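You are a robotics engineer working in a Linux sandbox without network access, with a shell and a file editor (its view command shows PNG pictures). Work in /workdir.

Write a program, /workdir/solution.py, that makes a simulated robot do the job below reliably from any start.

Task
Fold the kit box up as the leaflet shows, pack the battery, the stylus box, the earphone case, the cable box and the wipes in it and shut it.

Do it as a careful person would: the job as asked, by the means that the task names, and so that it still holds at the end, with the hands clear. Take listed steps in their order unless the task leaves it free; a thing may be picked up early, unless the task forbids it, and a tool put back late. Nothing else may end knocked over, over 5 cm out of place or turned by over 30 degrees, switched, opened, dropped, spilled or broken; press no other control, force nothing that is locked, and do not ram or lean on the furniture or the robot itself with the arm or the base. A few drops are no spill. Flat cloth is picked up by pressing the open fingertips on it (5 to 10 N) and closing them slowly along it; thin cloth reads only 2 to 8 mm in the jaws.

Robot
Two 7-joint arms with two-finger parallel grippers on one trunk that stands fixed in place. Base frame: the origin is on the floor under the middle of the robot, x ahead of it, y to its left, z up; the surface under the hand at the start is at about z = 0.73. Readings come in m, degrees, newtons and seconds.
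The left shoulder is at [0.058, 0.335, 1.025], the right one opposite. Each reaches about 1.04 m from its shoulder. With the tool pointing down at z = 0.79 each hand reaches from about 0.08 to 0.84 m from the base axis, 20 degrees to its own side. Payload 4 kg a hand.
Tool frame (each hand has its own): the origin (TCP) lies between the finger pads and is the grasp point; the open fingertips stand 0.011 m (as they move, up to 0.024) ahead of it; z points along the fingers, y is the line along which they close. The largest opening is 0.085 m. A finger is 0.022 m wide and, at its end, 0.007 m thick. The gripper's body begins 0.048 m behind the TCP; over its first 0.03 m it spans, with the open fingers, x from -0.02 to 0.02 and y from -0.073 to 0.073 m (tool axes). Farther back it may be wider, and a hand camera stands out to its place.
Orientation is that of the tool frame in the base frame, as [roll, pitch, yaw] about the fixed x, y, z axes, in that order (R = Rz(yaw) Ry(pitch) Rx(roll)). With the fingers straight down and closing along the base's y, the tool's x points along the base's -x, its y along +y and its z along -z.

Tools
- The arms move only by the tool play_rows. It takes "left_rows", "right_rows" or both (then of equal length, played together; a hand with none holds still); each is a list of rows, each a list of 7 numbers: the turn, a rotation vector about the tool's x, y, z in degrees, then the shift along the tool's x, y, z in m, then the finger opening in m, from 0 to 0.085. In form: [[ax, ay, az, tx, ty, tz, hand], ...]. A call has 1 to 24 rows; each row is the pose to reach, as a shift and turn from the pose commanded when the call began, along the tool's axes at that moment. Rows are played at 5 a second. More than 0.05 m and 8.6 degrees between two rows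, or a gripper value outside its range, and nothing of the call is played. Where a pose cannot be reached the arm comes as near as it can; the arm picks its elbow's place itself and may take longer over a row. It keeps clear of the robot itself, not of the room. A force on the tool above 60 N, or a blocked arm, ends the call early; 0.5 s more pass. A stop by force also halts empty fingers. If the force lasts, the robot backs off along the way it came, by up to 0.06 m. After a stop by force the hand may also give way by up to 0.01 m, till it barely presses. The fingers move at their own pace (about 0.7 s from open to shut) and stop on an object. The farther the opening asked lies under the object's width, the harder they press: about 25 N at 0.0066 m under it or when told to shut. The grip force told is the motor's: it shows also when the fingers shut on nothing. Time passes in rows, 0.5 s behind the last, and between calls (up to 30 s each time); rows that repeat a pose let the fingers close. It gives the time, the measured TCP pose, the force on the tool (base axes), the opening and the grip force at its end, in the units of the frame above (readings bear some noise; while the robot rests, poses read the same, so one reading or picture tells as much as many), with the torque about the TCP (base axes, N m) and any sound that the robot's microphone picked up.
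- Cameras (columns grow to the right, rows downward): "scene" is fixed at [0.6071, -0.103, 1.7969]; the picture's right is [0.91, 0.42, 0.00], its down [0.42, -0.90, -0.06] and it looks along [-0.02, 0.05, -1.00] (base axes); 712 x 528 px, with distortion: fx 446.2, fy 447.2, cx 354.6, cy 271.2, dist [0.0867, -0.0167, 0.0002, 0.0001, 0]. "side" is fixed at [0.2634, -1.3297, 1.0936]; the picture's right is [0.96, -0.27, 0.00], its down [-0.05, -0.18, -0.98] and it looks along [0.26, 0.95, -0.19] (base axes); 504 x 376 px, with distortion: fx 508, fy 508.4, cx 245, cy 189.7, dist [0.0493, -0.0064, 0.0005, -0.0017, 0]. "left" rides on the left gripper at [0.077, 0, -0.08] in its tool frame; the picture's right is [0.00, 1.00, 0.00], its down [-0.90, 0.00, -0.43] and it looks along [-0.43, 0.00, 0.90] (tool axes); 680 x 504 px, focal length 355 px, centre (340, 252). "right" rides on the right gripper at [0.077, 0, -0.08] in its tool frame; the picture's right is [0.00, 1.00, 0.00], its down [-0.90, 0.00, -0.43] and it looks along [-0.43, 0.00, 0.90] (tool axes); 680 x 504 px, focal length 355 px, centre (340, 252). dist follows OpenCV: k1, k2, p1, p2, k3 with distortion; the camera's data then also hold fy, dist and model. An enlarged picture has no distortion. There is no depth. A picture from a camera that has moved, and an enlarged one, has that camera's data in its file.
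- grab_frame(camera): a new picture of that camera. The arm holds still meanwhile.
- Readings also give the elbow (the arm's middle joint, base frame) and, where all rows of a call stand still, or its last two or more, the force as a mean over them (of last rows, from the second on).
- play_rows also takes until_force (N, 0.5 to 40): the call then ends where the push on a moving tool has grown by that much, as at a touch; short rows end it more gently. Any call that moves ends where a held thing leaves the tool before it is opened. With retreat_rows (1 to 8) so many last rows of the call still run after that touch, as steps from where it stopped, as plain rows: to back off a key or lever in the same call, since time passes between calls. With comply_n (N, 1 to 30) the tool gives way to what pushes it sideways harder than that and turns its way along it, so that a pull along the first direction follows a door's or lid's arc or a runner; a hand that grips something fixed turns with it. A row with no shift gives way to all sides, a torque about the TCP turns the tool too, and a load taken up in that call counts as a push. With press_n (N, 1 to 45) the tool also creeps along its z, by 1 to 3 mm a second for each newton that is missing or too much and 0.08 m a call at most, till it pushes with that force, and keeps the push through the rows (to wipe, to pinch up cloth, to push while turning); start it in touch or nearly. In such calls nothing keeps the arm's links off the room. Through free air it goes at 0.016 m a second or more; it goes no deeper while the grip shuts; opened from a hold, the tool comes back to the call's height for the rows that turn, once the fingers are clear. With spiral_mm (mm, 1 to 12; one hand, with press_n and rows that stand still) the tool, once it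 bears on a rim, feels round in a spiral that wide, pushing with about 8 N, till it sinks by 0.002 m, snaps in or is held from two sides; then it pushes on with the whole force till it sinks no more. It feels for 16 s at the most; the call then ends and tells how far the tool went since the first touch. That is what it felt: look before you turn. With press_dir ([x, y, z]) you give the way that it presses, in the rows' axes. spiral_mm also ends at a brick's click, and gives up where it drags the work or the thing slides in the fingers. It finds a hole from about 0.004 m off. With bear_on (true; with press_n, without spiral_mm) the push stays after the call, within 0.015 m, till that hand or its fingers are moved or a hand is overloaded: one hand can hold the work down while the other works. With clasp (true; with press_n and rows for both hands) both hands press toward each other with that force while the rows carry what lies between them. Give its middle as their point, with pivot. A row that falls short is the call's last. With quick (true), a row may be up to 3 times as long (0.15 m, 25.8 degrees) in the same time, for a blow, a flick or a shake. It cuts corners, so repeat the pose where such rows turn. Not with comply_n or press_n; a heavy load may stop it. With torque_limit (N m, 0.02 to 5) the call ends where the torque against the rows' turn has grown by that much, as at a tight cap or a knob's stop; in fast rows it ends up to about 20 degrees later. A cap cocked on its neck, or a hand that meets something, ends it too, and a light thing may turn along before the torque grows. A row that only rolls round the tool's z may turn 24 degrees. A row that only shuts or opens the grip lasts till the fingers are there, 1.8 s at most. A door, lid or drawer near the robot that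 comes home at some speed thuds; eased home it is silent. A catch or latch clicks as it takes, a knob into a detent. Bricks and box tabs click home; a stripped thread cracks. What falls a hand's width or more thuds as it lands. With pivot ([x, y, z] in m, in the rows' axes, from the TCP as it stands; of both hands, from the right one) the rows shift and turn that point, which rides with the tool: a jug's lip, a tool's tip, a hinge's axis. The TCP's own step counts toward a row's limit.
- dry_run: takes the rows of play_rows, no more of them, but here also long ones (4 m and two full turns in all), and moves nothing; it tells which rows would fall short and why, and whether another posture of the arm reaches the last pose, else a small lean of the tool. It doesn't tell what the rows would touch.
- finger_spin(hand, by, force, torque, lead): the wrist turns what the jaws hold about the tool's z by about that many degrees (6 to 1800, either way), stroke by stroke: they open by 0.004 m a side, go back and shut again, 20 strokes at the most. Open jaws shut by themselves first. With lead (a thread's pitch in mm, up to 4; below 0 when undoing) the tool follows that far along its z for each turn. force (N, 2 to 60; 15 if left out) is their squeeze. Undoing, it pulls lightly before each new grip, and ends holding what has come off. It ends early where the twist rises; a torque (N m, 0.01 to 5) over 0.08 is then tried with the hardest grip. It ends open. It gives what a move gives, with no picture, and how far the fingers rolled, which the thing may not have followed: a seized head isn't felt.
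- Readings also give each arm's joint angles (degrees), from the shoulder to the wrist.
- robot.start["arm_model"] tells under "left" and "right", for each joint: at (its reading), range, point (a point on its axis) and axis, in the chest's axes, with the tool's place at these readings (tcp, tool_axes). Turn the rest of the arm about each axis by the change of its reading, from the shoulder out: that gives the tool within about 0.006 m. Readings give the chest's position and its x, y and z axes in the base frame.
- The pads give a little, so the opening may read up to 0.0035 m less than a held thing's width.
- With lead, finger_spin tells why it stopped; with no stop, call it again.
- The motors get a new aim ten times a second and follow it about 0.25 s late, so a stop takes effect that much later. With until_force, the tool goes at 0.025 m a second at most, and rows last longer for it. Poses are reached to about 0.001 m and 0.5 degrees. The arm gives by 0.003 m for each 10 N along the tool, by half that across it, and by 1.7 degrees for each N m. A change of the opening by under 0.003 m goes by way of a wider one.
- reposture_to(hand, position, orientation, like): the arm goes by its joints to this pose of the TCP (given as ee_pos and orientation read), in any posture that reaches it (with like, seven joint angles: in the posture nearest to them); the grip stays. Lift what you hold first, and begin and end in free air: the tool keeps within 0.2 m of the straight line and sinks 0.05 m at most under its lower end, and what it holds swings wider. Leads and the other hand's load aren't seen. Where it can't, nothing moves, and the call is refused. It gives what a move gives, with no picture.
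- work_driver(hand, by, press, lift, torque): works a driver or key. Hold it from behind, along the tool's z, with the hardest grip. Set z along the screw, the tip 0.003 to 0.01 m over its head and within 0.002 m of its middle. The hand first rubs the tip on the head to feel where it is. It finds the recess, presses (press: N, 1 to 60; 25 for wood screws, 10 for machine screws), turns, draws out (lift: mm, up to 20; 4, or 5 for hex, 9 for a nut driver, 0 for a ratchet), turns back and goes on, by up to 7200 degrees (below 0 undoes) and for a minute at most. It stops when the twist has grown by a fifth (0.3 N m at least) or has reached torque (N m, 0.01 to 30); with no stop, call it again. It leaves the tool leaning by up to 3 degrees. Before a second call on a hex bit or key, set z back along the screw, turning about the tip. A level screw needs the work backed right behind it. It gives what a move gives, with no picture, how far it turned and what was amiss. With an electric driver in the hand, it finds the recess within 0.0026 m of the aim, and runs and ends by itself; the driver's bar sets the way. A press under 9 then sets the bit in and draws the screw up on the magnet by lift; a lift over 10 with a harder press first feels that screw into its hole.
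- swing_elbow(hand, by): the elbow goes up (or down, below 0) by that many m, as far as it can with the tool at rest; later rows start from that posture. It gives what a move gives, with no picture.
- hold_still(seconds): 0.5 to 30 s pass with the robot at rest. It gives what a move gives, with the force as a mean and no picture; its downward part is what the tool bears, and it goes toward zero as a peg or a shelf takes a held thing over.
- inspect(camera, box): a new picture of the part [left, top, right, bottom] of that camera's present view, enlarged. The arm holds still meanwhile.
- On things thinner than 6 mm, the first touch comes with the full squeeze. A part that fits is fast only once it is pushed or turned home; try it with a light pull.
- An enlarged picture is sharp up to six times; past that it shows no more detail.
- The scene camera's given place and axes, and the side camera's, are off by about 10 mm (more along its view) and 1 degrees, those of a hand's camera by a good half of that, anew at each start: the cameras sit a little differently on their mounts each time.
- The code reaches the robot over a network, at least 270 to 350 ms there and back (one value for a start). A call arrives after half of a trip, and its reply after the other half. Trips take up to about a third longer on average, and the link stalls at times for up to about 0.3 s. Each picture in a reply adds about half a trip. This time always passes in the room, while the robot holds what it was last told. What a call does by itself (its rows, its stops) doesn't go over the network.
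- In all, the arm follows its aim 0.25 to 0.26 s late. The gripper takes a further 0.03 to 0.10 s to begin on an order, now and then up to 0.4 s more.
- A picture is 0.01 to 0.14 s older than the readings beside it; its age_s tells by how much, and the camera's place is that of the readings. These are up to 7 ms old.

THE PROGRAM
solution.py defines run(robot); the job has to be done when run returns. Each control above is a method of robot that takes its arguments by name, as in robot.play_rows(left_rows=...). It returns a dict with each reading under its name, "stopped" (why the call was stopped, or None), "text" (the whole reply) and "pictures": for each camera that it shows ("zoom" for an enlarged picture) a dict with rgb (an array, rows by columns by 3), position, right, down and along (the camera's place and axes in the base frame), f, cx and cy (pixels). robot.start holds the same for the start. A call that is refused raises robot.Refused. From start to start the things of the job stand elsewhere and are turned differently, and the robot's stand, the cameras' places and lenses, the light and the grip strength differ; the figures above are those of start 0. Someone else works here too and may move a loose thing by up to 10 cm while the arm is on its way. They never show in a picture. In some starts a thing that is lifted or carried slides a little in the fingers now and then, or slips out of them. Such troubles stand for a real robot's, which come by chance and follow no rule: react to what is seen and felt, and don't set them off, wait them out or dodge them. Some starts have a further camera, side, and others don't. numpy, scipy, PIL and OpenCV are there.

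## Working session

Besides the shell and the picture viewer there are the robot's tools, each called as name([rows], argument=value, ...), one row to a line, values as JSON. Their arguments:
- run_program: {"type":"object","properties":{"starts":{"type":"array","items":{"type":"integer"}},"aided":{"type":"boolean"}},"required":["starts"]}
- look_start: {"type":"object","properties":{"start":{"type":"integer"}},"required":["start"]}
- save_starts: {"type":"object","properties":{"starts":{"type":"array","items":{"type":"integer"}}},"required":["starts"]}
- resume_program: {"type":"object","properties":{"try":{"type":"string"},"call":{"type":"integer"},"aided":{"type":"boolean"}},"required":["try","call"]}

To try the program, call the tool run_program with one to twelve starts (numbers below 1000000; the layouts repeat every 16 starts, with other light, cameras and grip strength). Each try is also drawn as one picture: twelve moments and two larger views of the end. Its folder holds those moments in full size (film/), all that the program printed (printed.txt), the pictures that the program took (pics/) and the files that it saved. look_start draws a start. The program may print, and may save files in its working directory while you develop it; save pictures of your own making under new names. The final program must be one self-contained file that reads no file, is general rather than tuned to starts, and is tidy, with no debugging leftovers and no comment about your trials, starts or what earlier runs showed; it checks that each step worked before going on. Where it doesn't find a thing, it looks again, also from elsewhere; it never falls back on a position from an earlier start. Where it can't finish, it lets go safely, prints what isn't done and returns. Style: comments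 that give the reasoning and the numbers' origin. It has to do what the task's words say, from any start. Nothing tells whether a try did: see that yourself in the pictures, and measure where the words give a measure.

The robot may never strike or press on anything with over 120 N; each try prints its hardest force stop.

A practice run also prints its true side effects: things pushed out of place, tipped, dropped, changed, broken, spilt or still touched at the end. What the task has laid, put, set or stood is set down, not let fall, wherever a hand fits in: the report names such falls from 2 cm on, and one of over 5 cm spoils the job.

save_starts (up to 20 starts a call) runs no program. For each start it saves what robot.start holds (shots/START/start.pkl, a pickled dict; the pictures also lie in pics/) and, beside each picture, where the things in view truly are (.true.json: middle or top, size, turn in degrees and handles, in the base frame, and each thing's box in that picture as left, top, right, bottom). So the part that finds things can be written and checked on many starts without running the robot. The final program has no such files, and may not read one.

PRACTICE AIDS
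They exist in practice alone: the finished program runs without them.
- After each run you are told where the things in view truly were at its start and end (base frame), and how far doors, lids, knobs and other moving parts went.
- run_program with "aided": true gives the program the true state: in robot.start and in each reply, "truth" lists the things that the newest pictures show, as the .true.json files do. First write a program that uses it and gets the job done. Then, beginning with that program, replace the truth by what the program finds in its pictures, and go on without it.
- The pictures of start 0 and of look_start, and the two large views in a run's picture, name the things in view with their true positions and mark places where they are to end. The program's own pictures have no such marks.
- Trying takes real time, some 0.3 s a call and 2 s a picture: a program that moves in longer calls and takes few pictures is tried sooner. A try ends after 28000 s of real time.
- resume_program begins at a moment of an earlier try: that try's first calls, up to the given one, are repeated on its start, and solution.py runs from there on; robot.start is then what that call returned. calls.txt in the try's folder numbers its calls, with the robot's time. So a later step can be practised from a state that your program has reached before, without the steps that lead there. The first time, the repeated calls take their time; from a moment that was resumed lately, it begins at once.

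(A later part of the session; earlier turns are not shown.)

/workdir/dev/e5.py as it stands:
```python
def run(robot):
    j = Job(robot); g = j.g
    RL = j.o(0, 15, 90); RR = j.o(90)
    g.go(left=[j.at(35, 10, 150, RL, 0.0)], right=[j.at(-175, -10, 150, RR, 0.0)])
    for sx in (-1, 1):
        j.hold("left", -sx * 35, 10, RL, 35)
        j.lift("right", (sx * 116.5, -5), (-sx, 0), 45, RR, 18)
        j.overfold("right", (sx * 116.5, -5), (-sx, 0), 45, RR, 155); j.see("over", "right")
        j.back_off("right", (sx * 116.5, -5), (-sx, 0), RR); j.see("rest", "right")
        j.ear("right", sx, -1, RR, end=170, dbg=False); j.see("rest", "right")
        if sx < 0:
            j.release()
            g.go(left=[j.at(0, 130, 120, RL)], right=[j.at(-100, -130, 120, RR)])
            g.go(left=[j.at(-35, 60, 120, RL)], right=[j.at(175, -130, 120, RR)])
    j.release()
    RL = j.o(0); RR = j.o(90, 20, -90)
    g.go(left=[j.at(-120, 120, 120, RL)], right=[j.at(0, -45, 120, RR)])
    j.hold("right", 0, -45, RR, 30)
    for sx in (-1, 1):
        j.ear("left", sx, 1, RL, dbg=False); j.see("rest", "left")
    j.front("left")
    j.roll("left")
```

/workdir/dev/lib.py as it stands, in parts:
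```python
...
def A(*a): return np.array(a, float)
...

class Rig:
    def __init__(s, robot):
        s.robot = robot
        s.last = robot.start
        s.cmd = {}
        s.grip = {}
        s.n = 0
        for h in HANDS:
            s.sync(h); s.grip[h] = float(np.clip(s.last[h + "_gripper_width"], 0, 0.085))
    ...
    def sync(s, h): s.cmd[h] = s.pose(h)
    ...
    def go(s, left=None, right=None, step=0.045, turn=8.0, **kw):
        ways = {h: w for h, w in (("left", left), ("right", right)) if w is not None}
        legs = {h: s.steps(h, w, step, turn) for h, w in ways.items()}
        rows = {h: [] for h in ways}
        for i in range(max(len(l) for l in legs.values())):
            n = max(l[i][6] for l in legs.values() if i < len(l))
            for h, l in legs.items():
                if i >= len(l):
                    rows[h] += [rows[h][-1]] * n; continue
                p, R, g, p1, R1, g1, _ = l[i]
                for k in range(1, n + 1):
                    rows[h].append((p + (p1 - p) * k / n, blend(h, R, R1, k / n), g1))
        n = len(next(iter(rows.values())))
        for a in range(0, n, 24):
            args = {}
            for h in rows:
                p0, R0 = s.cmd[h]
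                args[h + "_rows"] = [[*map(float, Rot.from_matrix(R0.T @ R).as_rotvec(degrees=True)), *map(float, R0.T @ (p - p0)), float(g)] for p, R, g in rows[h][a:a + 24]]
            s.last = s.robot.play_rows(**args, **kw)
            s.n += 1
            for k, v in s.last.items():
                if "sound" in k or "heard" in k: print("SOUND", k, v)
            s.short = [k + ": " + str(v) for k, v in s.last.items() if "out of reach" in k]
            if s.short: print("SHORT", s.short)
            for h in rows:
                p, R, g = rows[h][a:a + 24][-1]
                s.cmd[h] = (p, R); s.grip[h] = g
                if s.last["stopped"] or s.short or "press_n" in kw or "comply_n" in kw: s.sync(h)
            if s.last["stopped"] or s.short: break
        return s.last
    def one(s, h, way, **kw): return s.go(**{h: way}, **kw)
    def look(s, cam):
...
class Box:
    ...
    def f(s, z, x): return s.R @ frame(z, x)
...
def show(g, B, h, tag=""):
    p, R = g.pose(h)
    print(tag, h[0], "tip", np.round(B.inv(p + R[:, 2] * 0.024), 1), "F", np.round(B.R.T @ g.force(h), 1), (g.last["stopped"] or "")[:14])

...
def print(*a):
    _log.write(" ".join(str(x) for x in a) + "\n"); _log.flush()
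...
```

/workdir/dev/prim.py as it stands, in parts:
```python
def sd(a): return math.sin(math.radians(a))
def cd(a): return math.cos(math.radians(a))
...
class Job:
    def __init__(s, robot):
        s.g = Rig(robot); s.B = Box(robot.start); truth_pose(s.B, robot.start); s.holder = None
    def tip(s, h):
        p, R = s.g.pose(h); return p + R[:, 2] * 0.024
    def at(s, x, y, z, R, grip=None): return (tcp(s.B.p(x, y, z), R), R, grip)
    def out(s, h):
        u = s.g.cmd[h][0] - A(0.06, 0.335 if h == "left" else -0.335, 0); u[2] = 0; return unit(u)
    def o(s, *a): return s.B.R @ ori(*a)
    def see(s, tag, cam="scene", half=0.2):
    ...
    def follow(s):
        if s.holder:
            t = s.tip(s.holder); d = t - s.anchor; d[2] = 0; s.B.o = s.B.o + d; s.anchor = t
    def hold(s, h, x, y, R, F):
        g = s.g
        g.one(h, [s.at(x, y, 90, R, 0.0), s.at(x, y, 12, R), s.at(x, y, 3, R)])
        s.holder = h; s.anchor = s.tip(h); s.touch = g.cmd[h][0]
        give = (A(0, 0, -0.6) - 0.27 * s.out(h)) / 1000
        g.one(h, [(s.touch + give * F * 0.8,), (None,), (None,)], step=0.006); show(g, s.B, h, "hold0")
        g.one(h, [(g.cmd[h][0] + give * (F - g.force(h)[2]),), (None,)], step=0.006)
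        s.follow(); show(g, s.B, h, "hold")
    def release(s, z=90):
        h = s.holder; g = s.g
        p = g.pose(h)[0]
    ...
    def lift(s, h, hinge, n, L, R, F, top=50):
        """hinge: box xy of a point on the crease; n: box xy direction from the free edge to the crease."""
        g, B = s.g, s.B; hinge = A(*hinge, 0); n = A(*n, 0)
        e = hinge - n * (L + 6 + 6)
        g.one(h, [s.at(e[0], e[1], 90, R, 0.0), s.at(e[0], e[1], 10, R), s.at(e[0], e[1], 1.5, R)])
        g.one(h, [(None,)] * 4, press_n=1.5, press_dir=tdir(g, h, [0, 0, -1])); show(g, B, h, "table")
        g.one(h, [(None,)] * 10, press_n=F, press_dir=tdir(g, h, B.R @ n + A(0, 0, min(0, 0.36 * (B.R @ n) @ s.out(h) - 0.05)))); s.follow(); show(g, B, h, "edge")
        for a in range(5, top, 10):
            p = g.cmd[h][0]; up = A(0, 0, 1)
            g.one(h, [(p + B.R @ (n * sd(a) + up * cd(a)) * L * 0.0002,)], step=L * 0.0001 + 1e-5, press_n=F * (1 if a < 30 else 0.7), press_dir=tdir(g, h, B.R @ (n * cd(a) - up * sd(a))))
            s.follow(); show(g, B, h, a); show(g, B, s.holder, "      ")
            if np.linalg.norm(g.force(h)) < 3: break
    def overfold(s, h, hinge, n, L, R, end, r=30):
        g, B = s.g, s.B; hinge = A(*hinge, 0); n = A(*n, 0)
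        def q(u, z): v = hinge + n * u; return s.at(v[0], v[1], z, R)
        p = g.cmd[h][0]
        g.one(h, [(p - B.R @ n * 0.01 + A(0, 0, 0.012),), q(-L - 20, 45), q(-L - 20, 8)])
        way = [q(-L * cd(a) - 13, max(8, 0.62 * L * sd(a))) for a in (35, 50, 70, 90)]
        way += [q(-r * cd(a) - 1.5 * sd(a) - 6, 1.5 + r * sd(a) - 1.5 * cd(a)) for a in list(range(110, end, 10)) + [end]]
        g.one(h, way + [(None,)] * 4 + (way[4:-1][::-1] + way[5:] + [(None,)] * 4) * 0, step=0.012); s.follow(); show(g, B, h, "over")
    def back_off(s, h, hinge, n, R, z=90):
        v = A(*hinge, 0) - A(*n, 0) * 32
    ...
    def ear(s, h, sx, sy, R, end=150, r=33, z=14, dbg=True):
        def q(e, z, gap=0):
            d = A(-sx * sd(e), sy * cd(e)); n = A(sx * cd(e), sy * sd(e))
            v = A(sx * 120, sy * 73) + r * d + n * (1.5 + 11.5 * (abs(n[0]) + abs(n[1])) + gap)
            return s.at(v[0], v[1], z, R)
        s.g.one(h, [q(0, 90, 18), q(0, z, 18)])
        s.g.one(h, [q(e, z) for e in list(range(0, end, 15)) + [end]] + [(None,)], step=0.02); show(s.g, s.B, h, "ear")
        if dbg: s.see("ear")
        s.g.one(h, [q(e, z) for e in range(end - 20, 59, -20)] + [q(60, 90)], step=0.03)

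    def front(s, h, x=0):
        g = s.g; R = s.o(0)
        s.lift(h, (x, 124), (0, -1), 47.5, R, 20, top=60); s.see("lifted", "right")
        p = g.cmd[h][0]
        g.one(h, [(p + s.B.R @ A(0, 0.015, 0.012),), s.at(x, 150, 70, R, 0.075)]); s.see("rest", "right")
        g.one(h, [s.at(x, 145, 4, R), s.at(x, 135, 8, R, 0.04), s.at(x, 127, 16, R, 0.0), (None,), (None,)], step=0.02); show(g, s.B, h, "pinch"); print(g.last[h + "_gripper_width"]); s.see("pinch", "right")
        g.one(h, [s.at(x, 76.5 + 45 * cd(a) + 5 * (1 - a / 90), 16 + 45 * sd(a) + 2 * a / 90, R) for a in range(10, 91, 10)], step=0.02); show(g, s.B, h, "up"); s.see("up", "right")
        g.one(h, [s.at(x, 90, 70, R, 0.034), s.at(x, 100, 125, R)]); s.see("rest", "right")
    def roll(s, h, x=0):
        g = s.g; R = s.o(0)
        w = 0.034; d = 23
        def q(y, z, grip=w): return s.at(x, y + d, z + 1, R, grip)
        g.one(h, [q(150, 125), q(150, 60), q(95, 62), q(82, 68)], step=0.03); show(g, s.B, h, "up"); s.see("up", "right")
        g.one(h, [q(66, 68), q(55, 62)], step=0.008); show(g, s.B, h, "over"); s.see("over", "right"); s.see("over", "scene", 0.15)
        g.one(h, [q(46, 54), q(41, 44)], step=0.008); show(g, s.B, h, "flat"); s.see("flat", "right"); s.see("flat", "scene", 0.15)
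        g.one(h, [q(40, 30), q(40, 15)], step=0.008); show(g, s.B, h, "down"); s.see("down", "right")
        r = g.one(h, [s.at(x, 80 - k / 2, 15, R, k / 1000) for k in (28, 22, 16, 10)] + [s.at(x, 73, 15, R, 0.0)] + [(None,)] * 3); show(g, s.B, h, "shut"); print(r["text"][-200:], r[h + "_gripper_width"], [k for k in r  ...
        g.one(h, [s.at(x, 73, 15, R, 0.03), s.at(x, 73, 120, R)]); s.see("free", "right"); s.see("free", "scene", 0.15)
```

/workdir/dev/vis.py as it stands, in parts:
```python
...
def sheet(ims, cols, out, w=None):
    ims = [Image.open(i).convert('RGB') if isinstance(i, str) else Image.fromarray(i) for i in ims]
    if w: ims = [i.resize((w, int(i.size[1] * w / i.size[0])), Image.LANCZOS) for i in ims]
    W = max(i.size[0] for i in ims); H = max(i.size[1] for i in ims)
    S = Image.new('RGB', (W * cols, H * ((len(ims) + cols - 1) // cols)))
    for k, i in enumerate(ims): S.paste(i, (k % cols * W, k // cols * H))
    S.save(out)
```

```bash
cd /workdir
python3 - <<'E'
s=open('dev/lib.py').read()
s=s.replace('''            if s.short: print("SHORT", s.short)
''','''            if s.short:
                print("SHORT", s.short); raise Abort
''').replace("class Rig:","class Abort(Exception): pass\nclass Rig:")
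s=s.replace("            s.n += 1\n","")
s=s.replace('''    def one(s''','''    def home(s):
        for h, p, like in (("left", [0.44, 0.2, 1.0], [-18, 28, -55, 92, 26, 72, -39]), ("right", [0.42, -0.2, 1.0], [-18, 25, -55, 92, 25, 72, -40])):
            s.last = s.robot.reposture_to(hand=h, position=p, orientation=[180, 0, 0], like=like); s.sync(h)
            print("home", h, np.round(s.last[h + "_joint angles"]), s.last["time"])
    def one(s''')
s+='''def main(f, robot):
    try: f(robot)
    except Abort: print("ABORT")
def run(robot): main(job, robot)
'''
open('dev/lib.py','w').write(s)
s=open('dev/prim.py').read()
s=s.replace('s.follow(); show(g, B, h, a); show(g, B, s.holder, "      ")\n','s.follow()\n            if s.verbose: show(g, B, h, a)\n')
s=s.replace('; show(g, B, h, "table")','').replace('; show(g, s.B, h, "hold0")','').replace('; show(s.g, s.B, h, "ear")','')
s=s.replace("s.holder = None\n    def tip","s.holder = None; s.verbose = False\n    def tip")
a=s.index("    def front(")
s=s[:a]+'''    def front(s, h, x=0):
        g = s.g; R = s.o(0)
        s.lift(h, (x, 124), (0, -1), 47.5, R, 20, top=40)
        s.overfold(h, (x, 128), (0, -1), 45, R, 120); s.see("over", "right")
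        g.one(h, [s.at(x, 150, 40, R), s.at(x, 150, 62, R), s.at(x, 135, 62, R, 0.06), (None,), (None,)]); s.see("rest", "right")
        g.one(h, [s.at(x, 133, 14, R), s.at(x, 131, 17, R, 0.03), s.at(x, 128, 18, R, 0.0), (None,), (None,), (None,)], step=0.03); show(g, s.B, h, "pinch"); print(g.last[h + "_gripper_width"]); s.see("pinch", "right")
        g.one(h, [s.at(x, 76.5 + 51.6 * cd(a), 18 + 51.6 * sd(a), R) for a in range(10, 101, 10)] + [(None,)], step=0.02); show(g, s.B, h, "up"); s.see("up", "right")
        g.one(h, [s.at(x, 85, 70, R), s.at(x, 95, 70, R, 0.044), s.at(x, 105, 110, R)]); s.see("rest", "right")
    def roll(s, h, x=0):
        g = s.g; R = s.o(0)
        w = 0.044; d = 28
        def q(y, z, grip=w): return s.at(x, y + d, z - 2.5, R, grip)
        g.one(h, [q(140, 110), q(140, 62), q(100, 68), q(80, 78)], step=0.03); show(g, s.B, h, "up"); s.see("up", "right")
        g.one(h, [q(64, 80), q(52, 74)], step=0.008); show(g, s.B, h, "over"); s.see("over", "right"); s.see("over", "scene", 0.15)
        g.one(h, [q(44, 62), q(42, 48)], step=0.008); show(g, s.B, h, "flat"); s.see("flat", "right"); s.see("flat", "scene", 0.15)
        g.one(h, [q(42, 30), q(42, 15)], step=0.008); show(g, s.B, h, "down"); s.see("down", "right")
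        for k in (36, 28, 20, 14, 0):
            r = g.one(h, [s.at(x, min(73, 82 - k / 2) if k < 36 else 66, 13, R, k / 1000)] + [(None,)] * 2); show(g, s.B, h, "shut %d %.4f" % (k, r[h + "_gripper_width"])); s.see("shut", "right")
        g.one(h, [s.at(x, 73, 13, R, 0.03), (None,), s.at(x, 73, 120, R)]); s.see("free", "right"); s.see("free", "scene", 0.15)
'''
open('dev/prim.py','w').write(s)
e=open('dev/e5.py').read().replace("def run(","def job(").replace("    RL = j.o(0, 15","    g.home()\n    RL = j.o(0, 15")
e=e.replace('155); j.see("over", "right")','155)').replace('RR); j.see("rest", "right")','RR)').replace('RL, dbg=False); j.see("rest", "left")','RL, dbg=False)')
open('dev/e5.py','w').write(e)
E
cat > dev/last <<'E'
#!/bin/bash
# logs of all starts of the last run; $1 = lines from the end
cd /workdir; n=$(ls runs | tail -1 | cut -c1-3)
for d in runs/${n}_*; do echo "== $d"; sed -E 's/ [A-Z]+=-?0\b//g' $d/log.txt | tail -${1:-200} | cut -c1-200; tail -8 $d/printed.txt; done
E
cat dev/e5.py; cat dev/lib.py dev/prim.py dev/e5.py > solution.py
```

```text
def job(robot):
    j = Job(robot); g = j.g
    g.home()
    RL = j.o(0, 15, 90); RR = j.o(90)
    g.go(left=[j.at(35, 10, 150, RL, 0.0)], right=[j.at(-175, -10, 150, RR, 0.0)])
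    for sx in (-1, 1):
        j.hold("left", -sx * 35, 10, RL, 35)
        j.lift("right", (sx * 116.5, -5), (-sx, 0), 45, RR, 18)
        j.overfold("right", (sx * 116.5, -5), (-sx, 0), 45, RR, 155)
        j.back_off("right", (sx * 116.5, -5), (-sx, 0), RR)
        j.ear("right", sx, -1, RR, end=170, dbg=False); j.see("rest", "right")
        if sx < 0:
            j.release()
            g.go(left=[j.at(0, 130, 120, RL)], right=[j.at(-100, -130, 120, RR)])
            g.go(left=[j.at(-35, 60, 120, RL)], right=[j.at(175, -130, 120, RR)])
    j.release()
    RL = j.o(0); RR = j.o(90, 20, -90)
    g.go(left=[j.at(-120, 120, 120, RL)], right=[j.at(0, -45, 120, RR)])
    j.hold("right", 0, -45, RR, 30)
    for sx in (-1, 1):
        j.ear("left", sx, 1, RL, dbg=False)
    j.front("left")
    j.roll("left")
```

run_program(starts=[9,6], aided=true)

```text
start 9: the program ran to its end; ended at 193 s after 96 calls; force stops 0; side effects: kit box is still touched; picture: runs/016_start9/film.png
truly, at the start (base frame, m): kit box middle [0.531, -0.107, 0.731], turned 176.0 degrees; battery middle [0.468, 0.135, 0.739], turned -92.0 degrees; kit box inside top [0.531, -0.109, 0.733], turned 176.0 degrees; stylus box middle [0.417, 0.204, 0.738], turned -93.0 degrees; earphone case middle [0.603, 0.153, 0.739], turned -146.0 degrees; cable box middle [0.536, 0.283, 0.739], turned -73.0 degrees; wipes middle [0.727, 0.13, 0.738], turned 111.0 degrees; grey castor wheel middle [0.433, 0.308, 0.739], turned -90.0 degrees; castor body middle [0.574, 0.368, 0.757], turned -90.0 degrees; grey castor wheel middle [0.433, 0.392, 0.739], turned -90.0 degrees; kit box right side middle [0.392, -0.098, 0.731], turned to 0.0 degrees (shut 90.0, open 0.0); body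 rest middle [0.58, 0.368, 0.745], turned -90.0 degrees; kit box right front ear middle [0.399, 0.004, 0.731], turned to -0.0 degrees (shut 90.0, open 0.0); kit box front wall middle [0.538, -0.008, 0.731], turned to -0.0 degrees (shut 90.0, open 0.0); kit box right back ear middle [0.385, -0.196, 0.731], turned to 0.0 degrees (shut 90.0, open 0.0); kit box wall top middle [0.539, 0.018, 0.731], turned to -0.0 degrees (shut 90.0, open 0.0)
truly, at the end (base frame, m): kit box middle [0.53, -0.11, 0.731], turned 175.0 degrees; battery middle [0.468, 0.135, 0.739], turned -92.0 degrees; kit box inside top [0.53, -0.112, 0.733], turned 175.0 degrees; stylus box middle [0.417, 0.204, 0.738], turned -93.0 degrees; earphone case middle [0.603, 0.153, 0.739], turned -146.0 degrees; cable box middle [0.536, 0.283, 0.739], turned -73.0 degrees; wipes middle [0.727, 0.13, 0.738], turned 111.0 degrees; kit box back wall middle [0.521, -0.209, 0.731], turned to 0.0 degrees (shut 90.0, open 0.0); kit box inner wall middle [0.54, -0.002, 0.795], turned to 31.3 degrees (shut 90.0, open 0.0); kit box right back ear middle [0.426, -0.177, 0.759], turned to 82.5 degrees (shut 90.0, open 0.0); kit box wall top middle [0.54, -0.004, 0.77], turned to 7.7 degrees (shut 90.0, open 0.0); kit box left back ear middle [0.62, -0.194, 0.759], turned to 84.9 degrees (shut 90.0, open 0.0); kit box front wall middle [0.538, -0.02, 0.749], turned to 51.4 degrees (shut 90.0, open 0.0); kit box right side middle [0.409, -0.099, 0.754], turned to 76.7 degrees (shut 90.0, open 0.0); kit box left side middle [0.652, -0.121, 0.754], turned to 76.1 degrees (shut 90.0, open 0.0); kit box right front ear middle [0.443, -0.022, 0.76], turned to 77.0 degrees (shut 90.0, open 0.0)
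truly, parts that move: kit box right side turns from 90 (shut) to 0 (open) degrees: 0 at the start, 0 to 144.9 on the way, 76.7 at the end; kit box right front ear turns from 90 (shut) to 0 (open) degrees: -0 at the start, -23 to 143.6 on the way, 77 at the end; kit box front wall turns from 90 (shut) to 0 (open) degrees: -0 at the start, -0.1 to 100.1 on the way, 51.4 at the end; kit box right back ear turns from 90 (shut) to 0 (open) degrees: 0 at the start, -23 to 158.5 on the way, 82.5 at the end; kit box wall top turns from 90 (shut) to 0 (open) degrees: -0 at the start, -0 to 22.1 on the way, 7.7 at the end; kit box inner wall turns from 90 (shut) to 0 (open) degrees: 0 at the start, -12.7 to 115.2 on the way, 31.3 at the end; kit box right lid wing turns from 90 (shut) to 0 (open) degrees: 0 at the start, 0 to 0 on the way, -0 at the end; kit box back wall turns from 90 (shut) to 0 (open) degrees: -0 at the start, -0 to 0.3 on the way, 0 at the end

start 6: the program ran to its end; ended at 180 s after 92 calls; force stops 0; side effects: kit box is still touched; kit box inner is still touched; picture: runs/016_start6/film.png
truly, at the start (base frame, m): kit box middle [0.478, -0.038, 0.731], turned 174.0 degrees; battery middle [0.391, 0.168, 0.739], turned -89.0 degrees; kit box inside top [0.478, -0.039, 0.733], turned 174.0 degrees; stylus box middle [0.393, 0.27, 0.738], turned -86.0 degrees; earphone case middle [0.516, 0.198, 0.739], turned -140.0 degrees; cable box middle [0.5, 0.298, 0.739], turned 143.0 degrees; wipes middle [0.6, 0.227, 0.738], turned -164.0 degrees; castor body middle [0.524, 0.417, 0.757], turned -90.0 degrees; body rest middle [0.53, 0.418, 0.745], turned -90.0 degrees; grey castor wheel middle [0.383, 0.358, 0.739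], turned -90.0 degrees; grey castor wheel middle [0.383, 0.442, 0.739], turned -90.0 degrees; castor stem middle [0.383, 0.515, 0.758], turned -90.0 degrees; kit box back wall middle [0.469, -0.137, 0.731], turned to -0.0 degrees (shut 90.0, open 0.0); kit box left side middle [0.617, -0.051, 0.731], turned to 0.0 degrees (shut 90.0, open 0.0); kit box left back ear middle [0.607, -0.149, 0.731], turned to 0.0 degrees (shut 90.0, open 0.0); brake disc middle [0.367, 0.558, 0.752], turned -90.0 degrees
truly, at the end (base frame, m): kit box middle [0.474, -0.039, 0.731], turned 174.0 degrees; battery middle [0.391, 0.168, 0.739], turned -89.0 degrees; kit box inside top [0.474, -0.04, 0.733], turned 174.0 degrees; stylus box middle [0.393, 0.27, 0.738], turned -86.0 degrees; earphone case middle [0.516, 0.198, 0.739], turned -140.0 degrees; cable box middle [0.5, 0.298, 0.739], turned 143.0 degrees; wipes middle [0.6, 0.227, 0.738], turned -164.0 degrees; kit box inner wall middle [0.482, 0.026, 0.784], turned to 83.3 degrees (shut 90.0, open 0.0); kit box wall top middle [0.484, 0.048, 0.779], turned to 16.7 degrees (shut 90.0, open 0.0); kit box front wall middle [0.483, 0.043, 0.753], turned to 75.9 degrees (shut 90.0, open 0.0); kit box back wall middle [0.464, -0.137, 0.732], turned to 0.1 degrees (shut 90.0, open 0.0); kit box left front ear middle [0.575, 0.02, 0.76], turned to 98.8 degrees (shut 90.0, open 0.0); kit box left back ear middle [0.562, -0.125, 0.759], turned to 83.0 degrees (shut 90.0, open 0.0); kit box left side middle [0.595, -0.052, 0.754], turned to 77.5 degrees (shut 90.0, open 0.0); kit box right back ear middle [0.326, -0.122, 0.732], turned to 0.4 degrees (shut 90.0, open 0.0); kit box right side middle [0.336, -0.024, 0.732], turned to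 0.2 degrees (shut 90.0, open 0.0)
truly, parts that move: kit box back wall turns from 90 (shut) to 0 (open) degrees: -0 at the start, -0 to 0.2 on the way, 0.1 at the end; kit box left side turns from 90 (shut) to 0 (open) degrees: 0 at the start, 0 to 144.3 on the way, 77.5 at the end; kit box left back ear turns from 90 (shut) to 0 (open) degrees: 0 at the start, -21.7 to 159.9 on the way, 83 at the end; kit box inner wall turns from 90 (shut) to 0 (open) degrees: 0 at the start, -12.5 to 116.6 on the way, 83.3 at the end; kit box wall top turns from 90 (shut) to 0 (open) degrees: -0 at the start, -0 to 19.5 on the way, 16.7 at the end; kit box front wall turns from 90 (shut) to 0 (open) degrees: -0 at the start, -0.1 to 100.7 on the way, 75.9 at the end; kit box right front ear turns from 90 (shut) to 0 (open) degrees: -0 at the start, -0 to 0.1 on the way, 0.1 at the end; kit box lid turns from 90 (shut) to 0 (open) degrees: 0 at the start, -0.2 to 0 on the way, -0.2 at the end
```

```bash
cd /workdir; dev/last
```

```text
== runs/016_start6
home left [-19.  24. -53.  96.  20.  71. -39.] 6.4
home right [-20.  20. -54. 100.  18.  69. -38.] 16.3
hold l tip [34.2  8.8  2.8] F [ 3.1 -1.  32.6] 
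edge r tip [-132.5   -1.9    2.7] F [-2.6 -0.5  4.8] 
over r tip [-94.9  -4.3  16.2] F [-0.1 -0.3 -0.5] 
    rest [([0.478, -0.038, 0.731], 174.0, 0)] 
hold l tip [-35.8   9.6   2.6] F [-1.  -0.7 33.8] 
edge r tip [166.2  -6.8   0.1] F [16.4  2.   3.6] 
over r tip [98.5 -3.  18. ] F [11.5 -0.9  8.8] 
    rest LBE=83 LS=70 [([0.474, -0.038, 0.731], 174.0, 0)] 
hold r tip [ -7.8 -43.8   5.8] F [-1.3 -5.2 30.2] 
edge l tip [  1.4 175.2   0. ] F [-2.1 18.7  6.5] 
over l tip [  0.2 111.6  31.1] F [0.3 0.5 6.2] 
    over IW=117 LBE=83 LFE=76 LS=73 WT=12 [([0.475, -0.039, 0.731], 174.0, 0)] 
    rest FW=1 IW=62 LBE=83 LFE=76 LS=73 WT=6 [([0.475, -0.039, 0.731], 174.0, 0)] 
pinch l tip [ -0.4 128.2  16.8] F [-0.3  9.7  1.3] 
0.0029
    pinch FW=1 IW=82 LBE=83 LFE=76 LS=73 WT=8 [([0.475, -0.039, 0.731], 174.0, 0)] 
up l tip [-0.3 66.4 66.5] F [ 3.3  5.9 -2.2] 
    up FW=101 IW=-12 LBE=83 LFE=129 LS=68 WT=3 [([0.475, -0.039, 0.731], 174.0, 0)] 
    rest FW=50 IW=14 LBE=83 LFE=76 LS=67 WT=6 [([0.475, -0.039, 0.731], 174.0, 0)] 
up l tip [ -1.9 100.2  73.4] F [-0.3  0.2 -0.1] 
    up FW=83 IW=30 LBE=83 LFE=86 LS=67 WT=8 [([0.475, -0.039, 0.731], 174.0, 0)] 
over l tip [-1.3 73.2 71. ] F [-1.8  1.2  0.5] 
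    over FW=94 IW=40 LBE=83 LFE=104 LS=68 WT=9 [([0.475, -0.039, 0.731], 174.0, 0)] 
    over FW=94 IW=40 LBE=83 LFE=104 LS=68 WT=9 [([0.475, -0.039, 0.731], 174.0, 0)] 
flat l tip [ 0.  60.2 53.6] F [-2.2  5.1 14.9] 
    flat FW=96 IW=63 LBE=83 LFE=114 LS=73 WT=11 [([0.475, -0.039, 0.731], 174.0, 0)] 
    flat FW=96 IW=64 LBE=83 LFE=114 LS=73 WT=11 [([0.475, -0.039, 0.731], 174.0, 0)] 
down l tip [ 1.6 60.  15.4] F [ 1.6 -0.7  5.9] 
    down FW=88 IW=76 LBE=83 LFE=106 LS=76 WT=13 [([0.475, -0.039, 0.731], 174.0, 0)] 
shut 36 0.0551 l tip [ 1.3 59.2 15.1] F [0.8 2.7 4.5] 
    shut FW=89 IW=76 LBE=83 LFE=108 LS=76 WT=13 [([0.475, -0.039, 0.731], 174.0, 0)] 
shut 28 0.0551 l tip [ 1.4 59.6 15.2] F [1.6 0.5 5. ] 
    shut FW=88 IW=77 LBE=83 LFE=106 LS=76 WT=13 [([0.475, -0.039, 0.731], 174.0, 0)] 
shut 20 0.0534 l tip [ 0.6 62.3 15.3] F [ 2.2 -0.8  5. ] 
    shut FW=86 IW=78 LBE=83 LFE=102 LS=76 WT=13 [([0.475, -0.038, 0.731], 174.0, 0)] 
shut 14 0.0534 l tip [ 0.5 63.3 14.3] F [ 1.2 -0.3  5.8] 
    shut FW=83 IW=80 LBE=83 LFE=99 LS=76 WT=13 [([0.475, -0.038, 0.731], 174.0, 0)] 
shut 0 0.0534 l tip [ 0.5 63.4 14.3] F [ 1.7 -0.2  5.3] 
    shut FW=83 IW=80 LBE=83 LFE=98 LS=76 WT=13 [([0.475, -0.038, 0.731], 174.0, 0)] 
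    free FW=76 IW=83 LBE=83 LFE=98 LS=77 WT=17 [([0.474, -0.039, 0.731], 174.0, 0)] 
    free FW=76 IW=83 LBE=83 LFE=99 LS=77 WT=17 [([0.474, -0.039, 0.731], 174.0, 0)] 
== runs/016_start9
home left [-19.  23. -52.  96.  19.  70. -38.] 10.1
home right [-20.  21. -54.  99.  18.  69. -38.] 20.1
hold l tip [36.1  9.5  2.8] F [ 3.3 -3.3 30.2] 
edge r tip [-165.7   -5.8   -0.1] F [-17.   -1.3   7.2] 
over r tip [-97.1  -5.2  18.5] F [-10.4  -1.   10. ] 
    rest RBE=83 RS=68 [([0.533, -0.107, 0.731], 176.0, 0)] 
hold l tip [-33.5   9.    2.7] F [ 0.4 -2.6 33. ] 
edge r tip [164.5  -7.5   0.1] F [15.3  1.   5.3] 
over r tip [96.4 -2.5 18.5] F [11.   0.8  7.3] 
    rest LBE=85 LS=69 RBE=83 RFE=-7 RS=68 [([0.528, -0.106, 0.731], 176.0, 0)] 
hold r tip [ -7.1 -42.4   6. ] F [-0.6 -1.5 30. ] 
edge l tip [  3.  175.3  -0.1] F [-1.5 18.8  6.3] 
over l tip [ -1.2 110.7  31.1] F [1.  0.7 5.5] 
    over IW=115 LBE=85 LFE=77 RBE=83 RFE=74 RS=74 WT=14 [([0.529, -0.11, 0.731], 175.0, 0)] 
    rest FW=1 IW=61 LBE=85 LFE=77 RBE=83 RFE=74 RS=74 WT=8 [([0.529, -0.11, 0.731], 175.0, 0)] 
pinch l tip [ -2.3 127.7  15.9] F [-2.8 11.6  2.1] 
0.0033
    pinch IW=82 LBE=85 LFE=77 RBE=83 RFE=74 RS=74 WT=10 [([0.529, -0.11, 0.731], 175.0, 0)] 
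up l tip [-2.3 66.7 65.8] F [ 0.4 10.1 -0.5] 
    up FW=100 IW=-13 LBE=85 LFE=125 RBE=83 RFE=128 RS=69 WT=4 [([0.529, -0.11, 0.731], 175.0, 0)] 
    rest FW=50 IW=14 LBE=85 LS=67 RBE=83 RFE=75 RS=69 WT=7 [([0.529, -0.11, 0.731], 175.0, 0)] 
up l tip [ -2.7 100.1  74.8] F [-0.4  0.4  0.7] 
    up FW=80 IW=32 LBE=85 LFE=85 RBE=82 RFE=86 RS=69 WT=9 [([0.53, -0.11, 0.731], 175.0, 0)] 
over l tip [-2.7 73.2 71.4] F [-1.1  1.5  1.3] 
    over FW=93 IW=40 LBE=85 LFE=101 RBE=82 RFE=100 RS=70 WT=10 [([0.53, -0.11, 0.731], 175.0, 0)] 
    over FW=93 IW=40 LBE=85 LFE=101 RBE=82 RFE=100 RS=70 WT=10 [([0.53, -0.11, 0.731], 175.0, 0)] 
flat l tip [-0.6 61.  55.4] F [-3.3  7.2 15.1] 
    flat FW=95 IW=60 LBE=85 LFE=110 RBE=82 RFE=108 RS=74 WT=13 [([0.53, -0.11, 0.731], 175.0, 0)] 
    flat FW=95 IW=61 LBE=85 LFE=110 RBE=82 RFE=108 RS=74 WT=13 [([0.53, -0.11, 0.731], 175.0, 0)] 
down l tip [-0.6 60.1 15.2] F [2.8 0.5 5.2] 
    down FW=90 IW=72 LBE=85 LFE=103 RBE=82 RFE=100 RS=77 WT=14 [([0.53, -0.11, 0.731], 175.0, 0)] 
shut 36 0.0541 l tip [-0.5 58.9 14.9] F [2.3 2.8 4.2] 
    shut FW=92 IW=71 LBE=85 LFE=106 RBE=82 RFE=103 RS=77 WT=14 [([0.53, -0.11, 0.731], 175.0, 0)] 
shut 28 0.0535 l tip [-0.7 59.3 14.9] F [3.7 1.1 4. ] 
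    shut FW=91 IW=71 LBE=85 LFE=104 RBE=82 RFE=101 RS=77 WT=14 [([0.53, -0.11, 0.731], 175.0, 0)] 
shut 20 0.0532 l tip [-1.4 59.5 17.5] F [-1.   1.4  4.8] stopped in row
    shut FW=90 IW=70 LBE=85 LFE=100 RBE=82 RFE=97 RS=77 WT=15 [([0.53, -0.11, 0.731], 175.0, 0)] 
shut 14 0.0537 l tip [-0.4 70.3 14.8] F [-2.3 -1.8  5.4] 
    shut FW=81 IW=78 LBE=85 LFE=87 RBE=82 RFE=87 RS=77 WT=15 [([0.53, -0.11, 0.731], 175.0, 0)] 
shut 0 0.0537 l tip [-0.3 70.9 13.9] F [-0.6 -1.7  5. ] 
    shut FW=80 IW=79 LBE=85 LFE=87 RBE=82 RFE=87 RS=78 WT=16 [([0.53, -0.11, 0.731], 175.0, 0)] 
    free FW=51 IW=31 LBE=85 LS=76 RBE=82 RS=77 WT=8 [([0.53, -0.11, 0.731], 175.0, 0)] 
    free FW=51 IW=31 LBE=85 LS=76 RBE=82 RFE=77 RS=77 WT=8 [([0.53, -0.11, 0.731], 175.0, 0)] 
```

```bash
cd /workdir; ls runs/016_start9/pics | grep png | tr '\n' ' '; cat dev/vis.py | head -60
```

```text
000_left.png 000_right.png 000_scene.png 000_side.png 029_right.png 058_right.png 086_right.png 088_right.png 091_right.png 093_right.png 095_right.png 098_right.png 100_right.png 101_zoom.png 103_right.png 105_zoom.png 107_right.png 109_right.png 111_right.png 113_right.png 116_right.png 118_right.png 121_right.png 122_zoom.png import json, numpy as np, cv2
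from PIL import Image
def load(path):
    d = json.load(open(path.replace('.png', '.json')))
    for k in ('position', 'right', 'down', 'along'): d[k] = np.array(d[k], float)
    d['rgb'] = np.array(Image.open(path).convert('RGB'))
    return d
def project(c, P):
    d = np.asarray(P, float) - c['position']
    z = d @ c['along']; x = d @ c['right'] / z; y = d @ c['down'] / z
    if 'dist' in c:
        k1, k2, p1, p2, k3 = c['dist']; r2 = x * x + y * y; s = 1 + k1 * r2 + k2 * r2 ** 2 + k3 * r2 ** 3
        x, y = x * s + 2 * p1 * x * y + p2 * (r2 + 2 * x * x), y * s + p1 * (r2 + 2 * y * y) + 2 * p2 * x * y
    return np.stack([c['f'] * x + c['cx'], c.get('fy', c['f']) * y + c['cy']], -1)
def ortho(c, o, ex, ey, xr, yr, res):
    xs = np.arange(xr[0], xr[1], res); ys = np.arange(yr[0], yr[1], res)
    X, Y = np.meshgrid(xs, ys)
    P = np.asarray(o) + X[..., None] * ex + Y[..., None] * ey
    uv = project(c, P).astype(np.float32) - 0.5
    return cv2.remap(c['rgb'], uv[..., 0], uv[..., 1], cv2.INTER_CUBIC)
def sheet(ims, cols, out, w=None):
    ims = [Image.open(i).convert('RGB') if isinstance(i, str) else Image.fromarray(i) for i in ims]
    if w: ims = [i.resize((w, int(i.size[1] * w / i.size[0])), Image.LANCZOS) for i in ims]
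    W = max(i.size[0] for i in ims); H = max(i.size[1] for i in ims)
    S = Image.new('RGB', (W * cols, H * ((len(ims) + cols - 1) // cols)))
    for k, i in enumerate(ims): S.paste(i, (k % cols * W, k // cols * H))
    S.save(out)
```

```bash
cd /workdir; python3 -c "
import sys; sys.path.insert(0,'dev'); from vis import *
p='runs/016_start9/pics/'
sheet([p+x for x in ['095_right.png','103_right.png','107_right.png','105_zoom.png','122_zoom.png','../../016_start6/pics/029_right.png' ]],3,'tmp.png',600)
" || ls runs/016_start6/pics
```

```text
000_left.json
000_left.png
000_right.json
000_right.png
000_scene.json
000_scene.png
000_side.json
000_side.png
024_right.json
024_right.png
053_right.json
053_right.png
081_right.json
081_right.png
083_right.json
083_right.png
085_right.json
085_right.png
088_right.json
088_right.png
090_right.json
090_right.png
092_right.json
092_right.png
094_right.json
094_right.png
095_zoom.json
095_zoom.png
098_right.json
098_right.png
099_zoom.json
099_zoom.png
101_right.json
101_right.png
103_right.json
103_right.png
106_right.json
106_right.png
108_right.json
108_right.png
110_right.json
110_right.png
113_right.json
113_right.png
115_right.json
115_right.png
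116_zoom.json
116_zoom.pngTraceback (most recent call last):
  File "<string>", line 4, in <module>
    sheet([p+x for x in ['095_right.png','103_right.png','107_right.png','105_zoom.png','122_zoom.png','../../016_start6/pics/029_right.png' ]],3,'tmp.png',600)
    ~~~~~^^^^^^^^^^^^^^^^^^^^^^^^^^^^^^^^^^^^^^^^^^^^^^^^^^^^^^^^^^^^^^^^^^^^^^^^^^^^^^^^^^^^^^^^^^^^^^^^^^^^^^^^^^^^^^^^^^^^^^^^^^^^^^^^^^^^^^^^^^^^^^^^^^^^^^^
  File "/workdir/dev/vis.py", line 22, in sheet
    ims = [Image.open(i).convert('RGB') if isinstance(i, str) else Image.fromarray(i) for i in ims]
           ~~~~~~~~~~^^^
    fp = builtins.open(filename, "rb")
FileNotFoundError: [Errno 2] No such file or directory: 'runs/016_start9/pics/../../016_start6/pics/029_right.png'
```

View /workdir/tmp.png

```text
The path /workdir/tmp.png does not exist. Please provide a valid path.
```

```bash
cd /workdir; python3 -c "
import sys; sys.path.insert(0,'dev'); from vis import *
p='runs/016_start9/pics/'
sheet([p+x for x in ['095_right.png','103_right.png','107_right.png','105_zoom.png','122_zoom.png','../../016_start6/pics/024_right.png' ]],3,'tmp.png',600)
"
```

```text
(no output)
```

View /workdir/tmp.png

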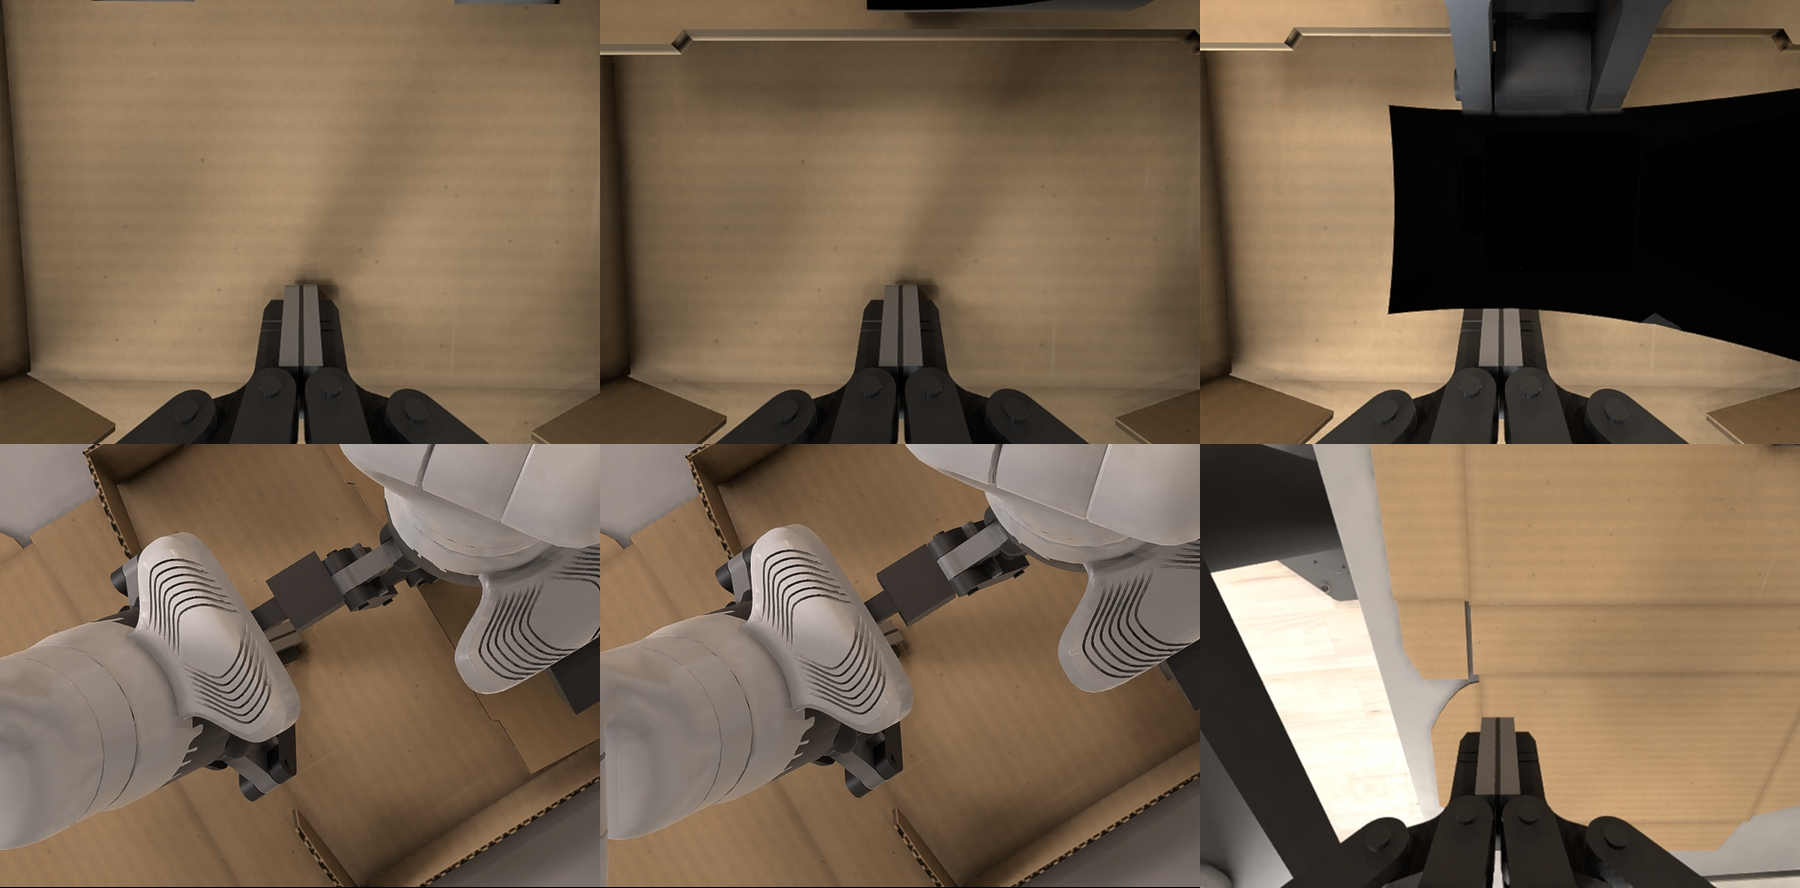

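```bash
cd /workdir
python3 - <<'E'
s=open('dev/prim.py').read()
s=s.replace("min(0, 0.36 * (B.R @ n) @ s.out(h) - 0.05)","min(0, 0.36 * (B.R @ n) @ s.out(h)) - 0.15")
s=s.replace("    def overfold(s, h, hinge, n, L, R, end, r=30):","    def overfold(s, h, hinge, n, L, R, end, r=30, reps=0, extra=0):")
s=s.replace("""        g.one(h, [(p - B.R @ n * 0.01 + A(0, 0, 0.012),), q(-L - 20, 45), q(-L - 20, 8)])
""","""        g.one(h, [(p - B.R @ n * 0.02 + A(0, 0, 0.012),), (p - B.R @ n * 0.04 + A(0, 0, 0.016),), (None,)]); g.sync(h)
        g.one(h, [q(-L - 20, 40), q(-L - 20, 8)])
""")
s=s.replace("""        g.one(h, way + [(None,)] * 4 + (way[4:-1][::-1] + way[5:] + [(None,)] * 4) * 0, step=0.012); s.follow(); show(g, B, h, "over")
""","""        press = [(way[-1][0] + (B.R @ n * 0.7 - A(0, 0, 0.7)) * extra / 1000,)] + [(None,)] * (8 if extra else 2)
        g.one(h, way + press + (way[4::2][::-1] + way[6::2] + press) * reps, step=0.012); s.follow(); show(g, B, h, "over")
""")
s=s.replace("""for a in range(10, 101, 10)] + [(None,)]""","""for a in range(10, 91, 10)] + [(None,)]""")
s=s.replace("for e in range(end - 20, 59, -20)] + [q(60, 90)]","for e in range(end - 20, 29, -20)] + [q(30, 90)]")
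open('dev/prim.py','w').write(s)
e=open('dev/e5.py').read()
e=e.replace('RR, 155)','RR, 150, reps=2, extra=8)').replace("end=170, ","end=100, ").replace('RL, dbg=False)','RL, end=100, dbg=False)').replace('(-sx, 0), RR)\n','(-sx, 0), RR); j.see("side", "right")\n')
open('dev/e5.py','w').write(e)
E
cat dev/lib.py dev/prim.py dev/e5.py > solution.py
```

```text
(no output)
```

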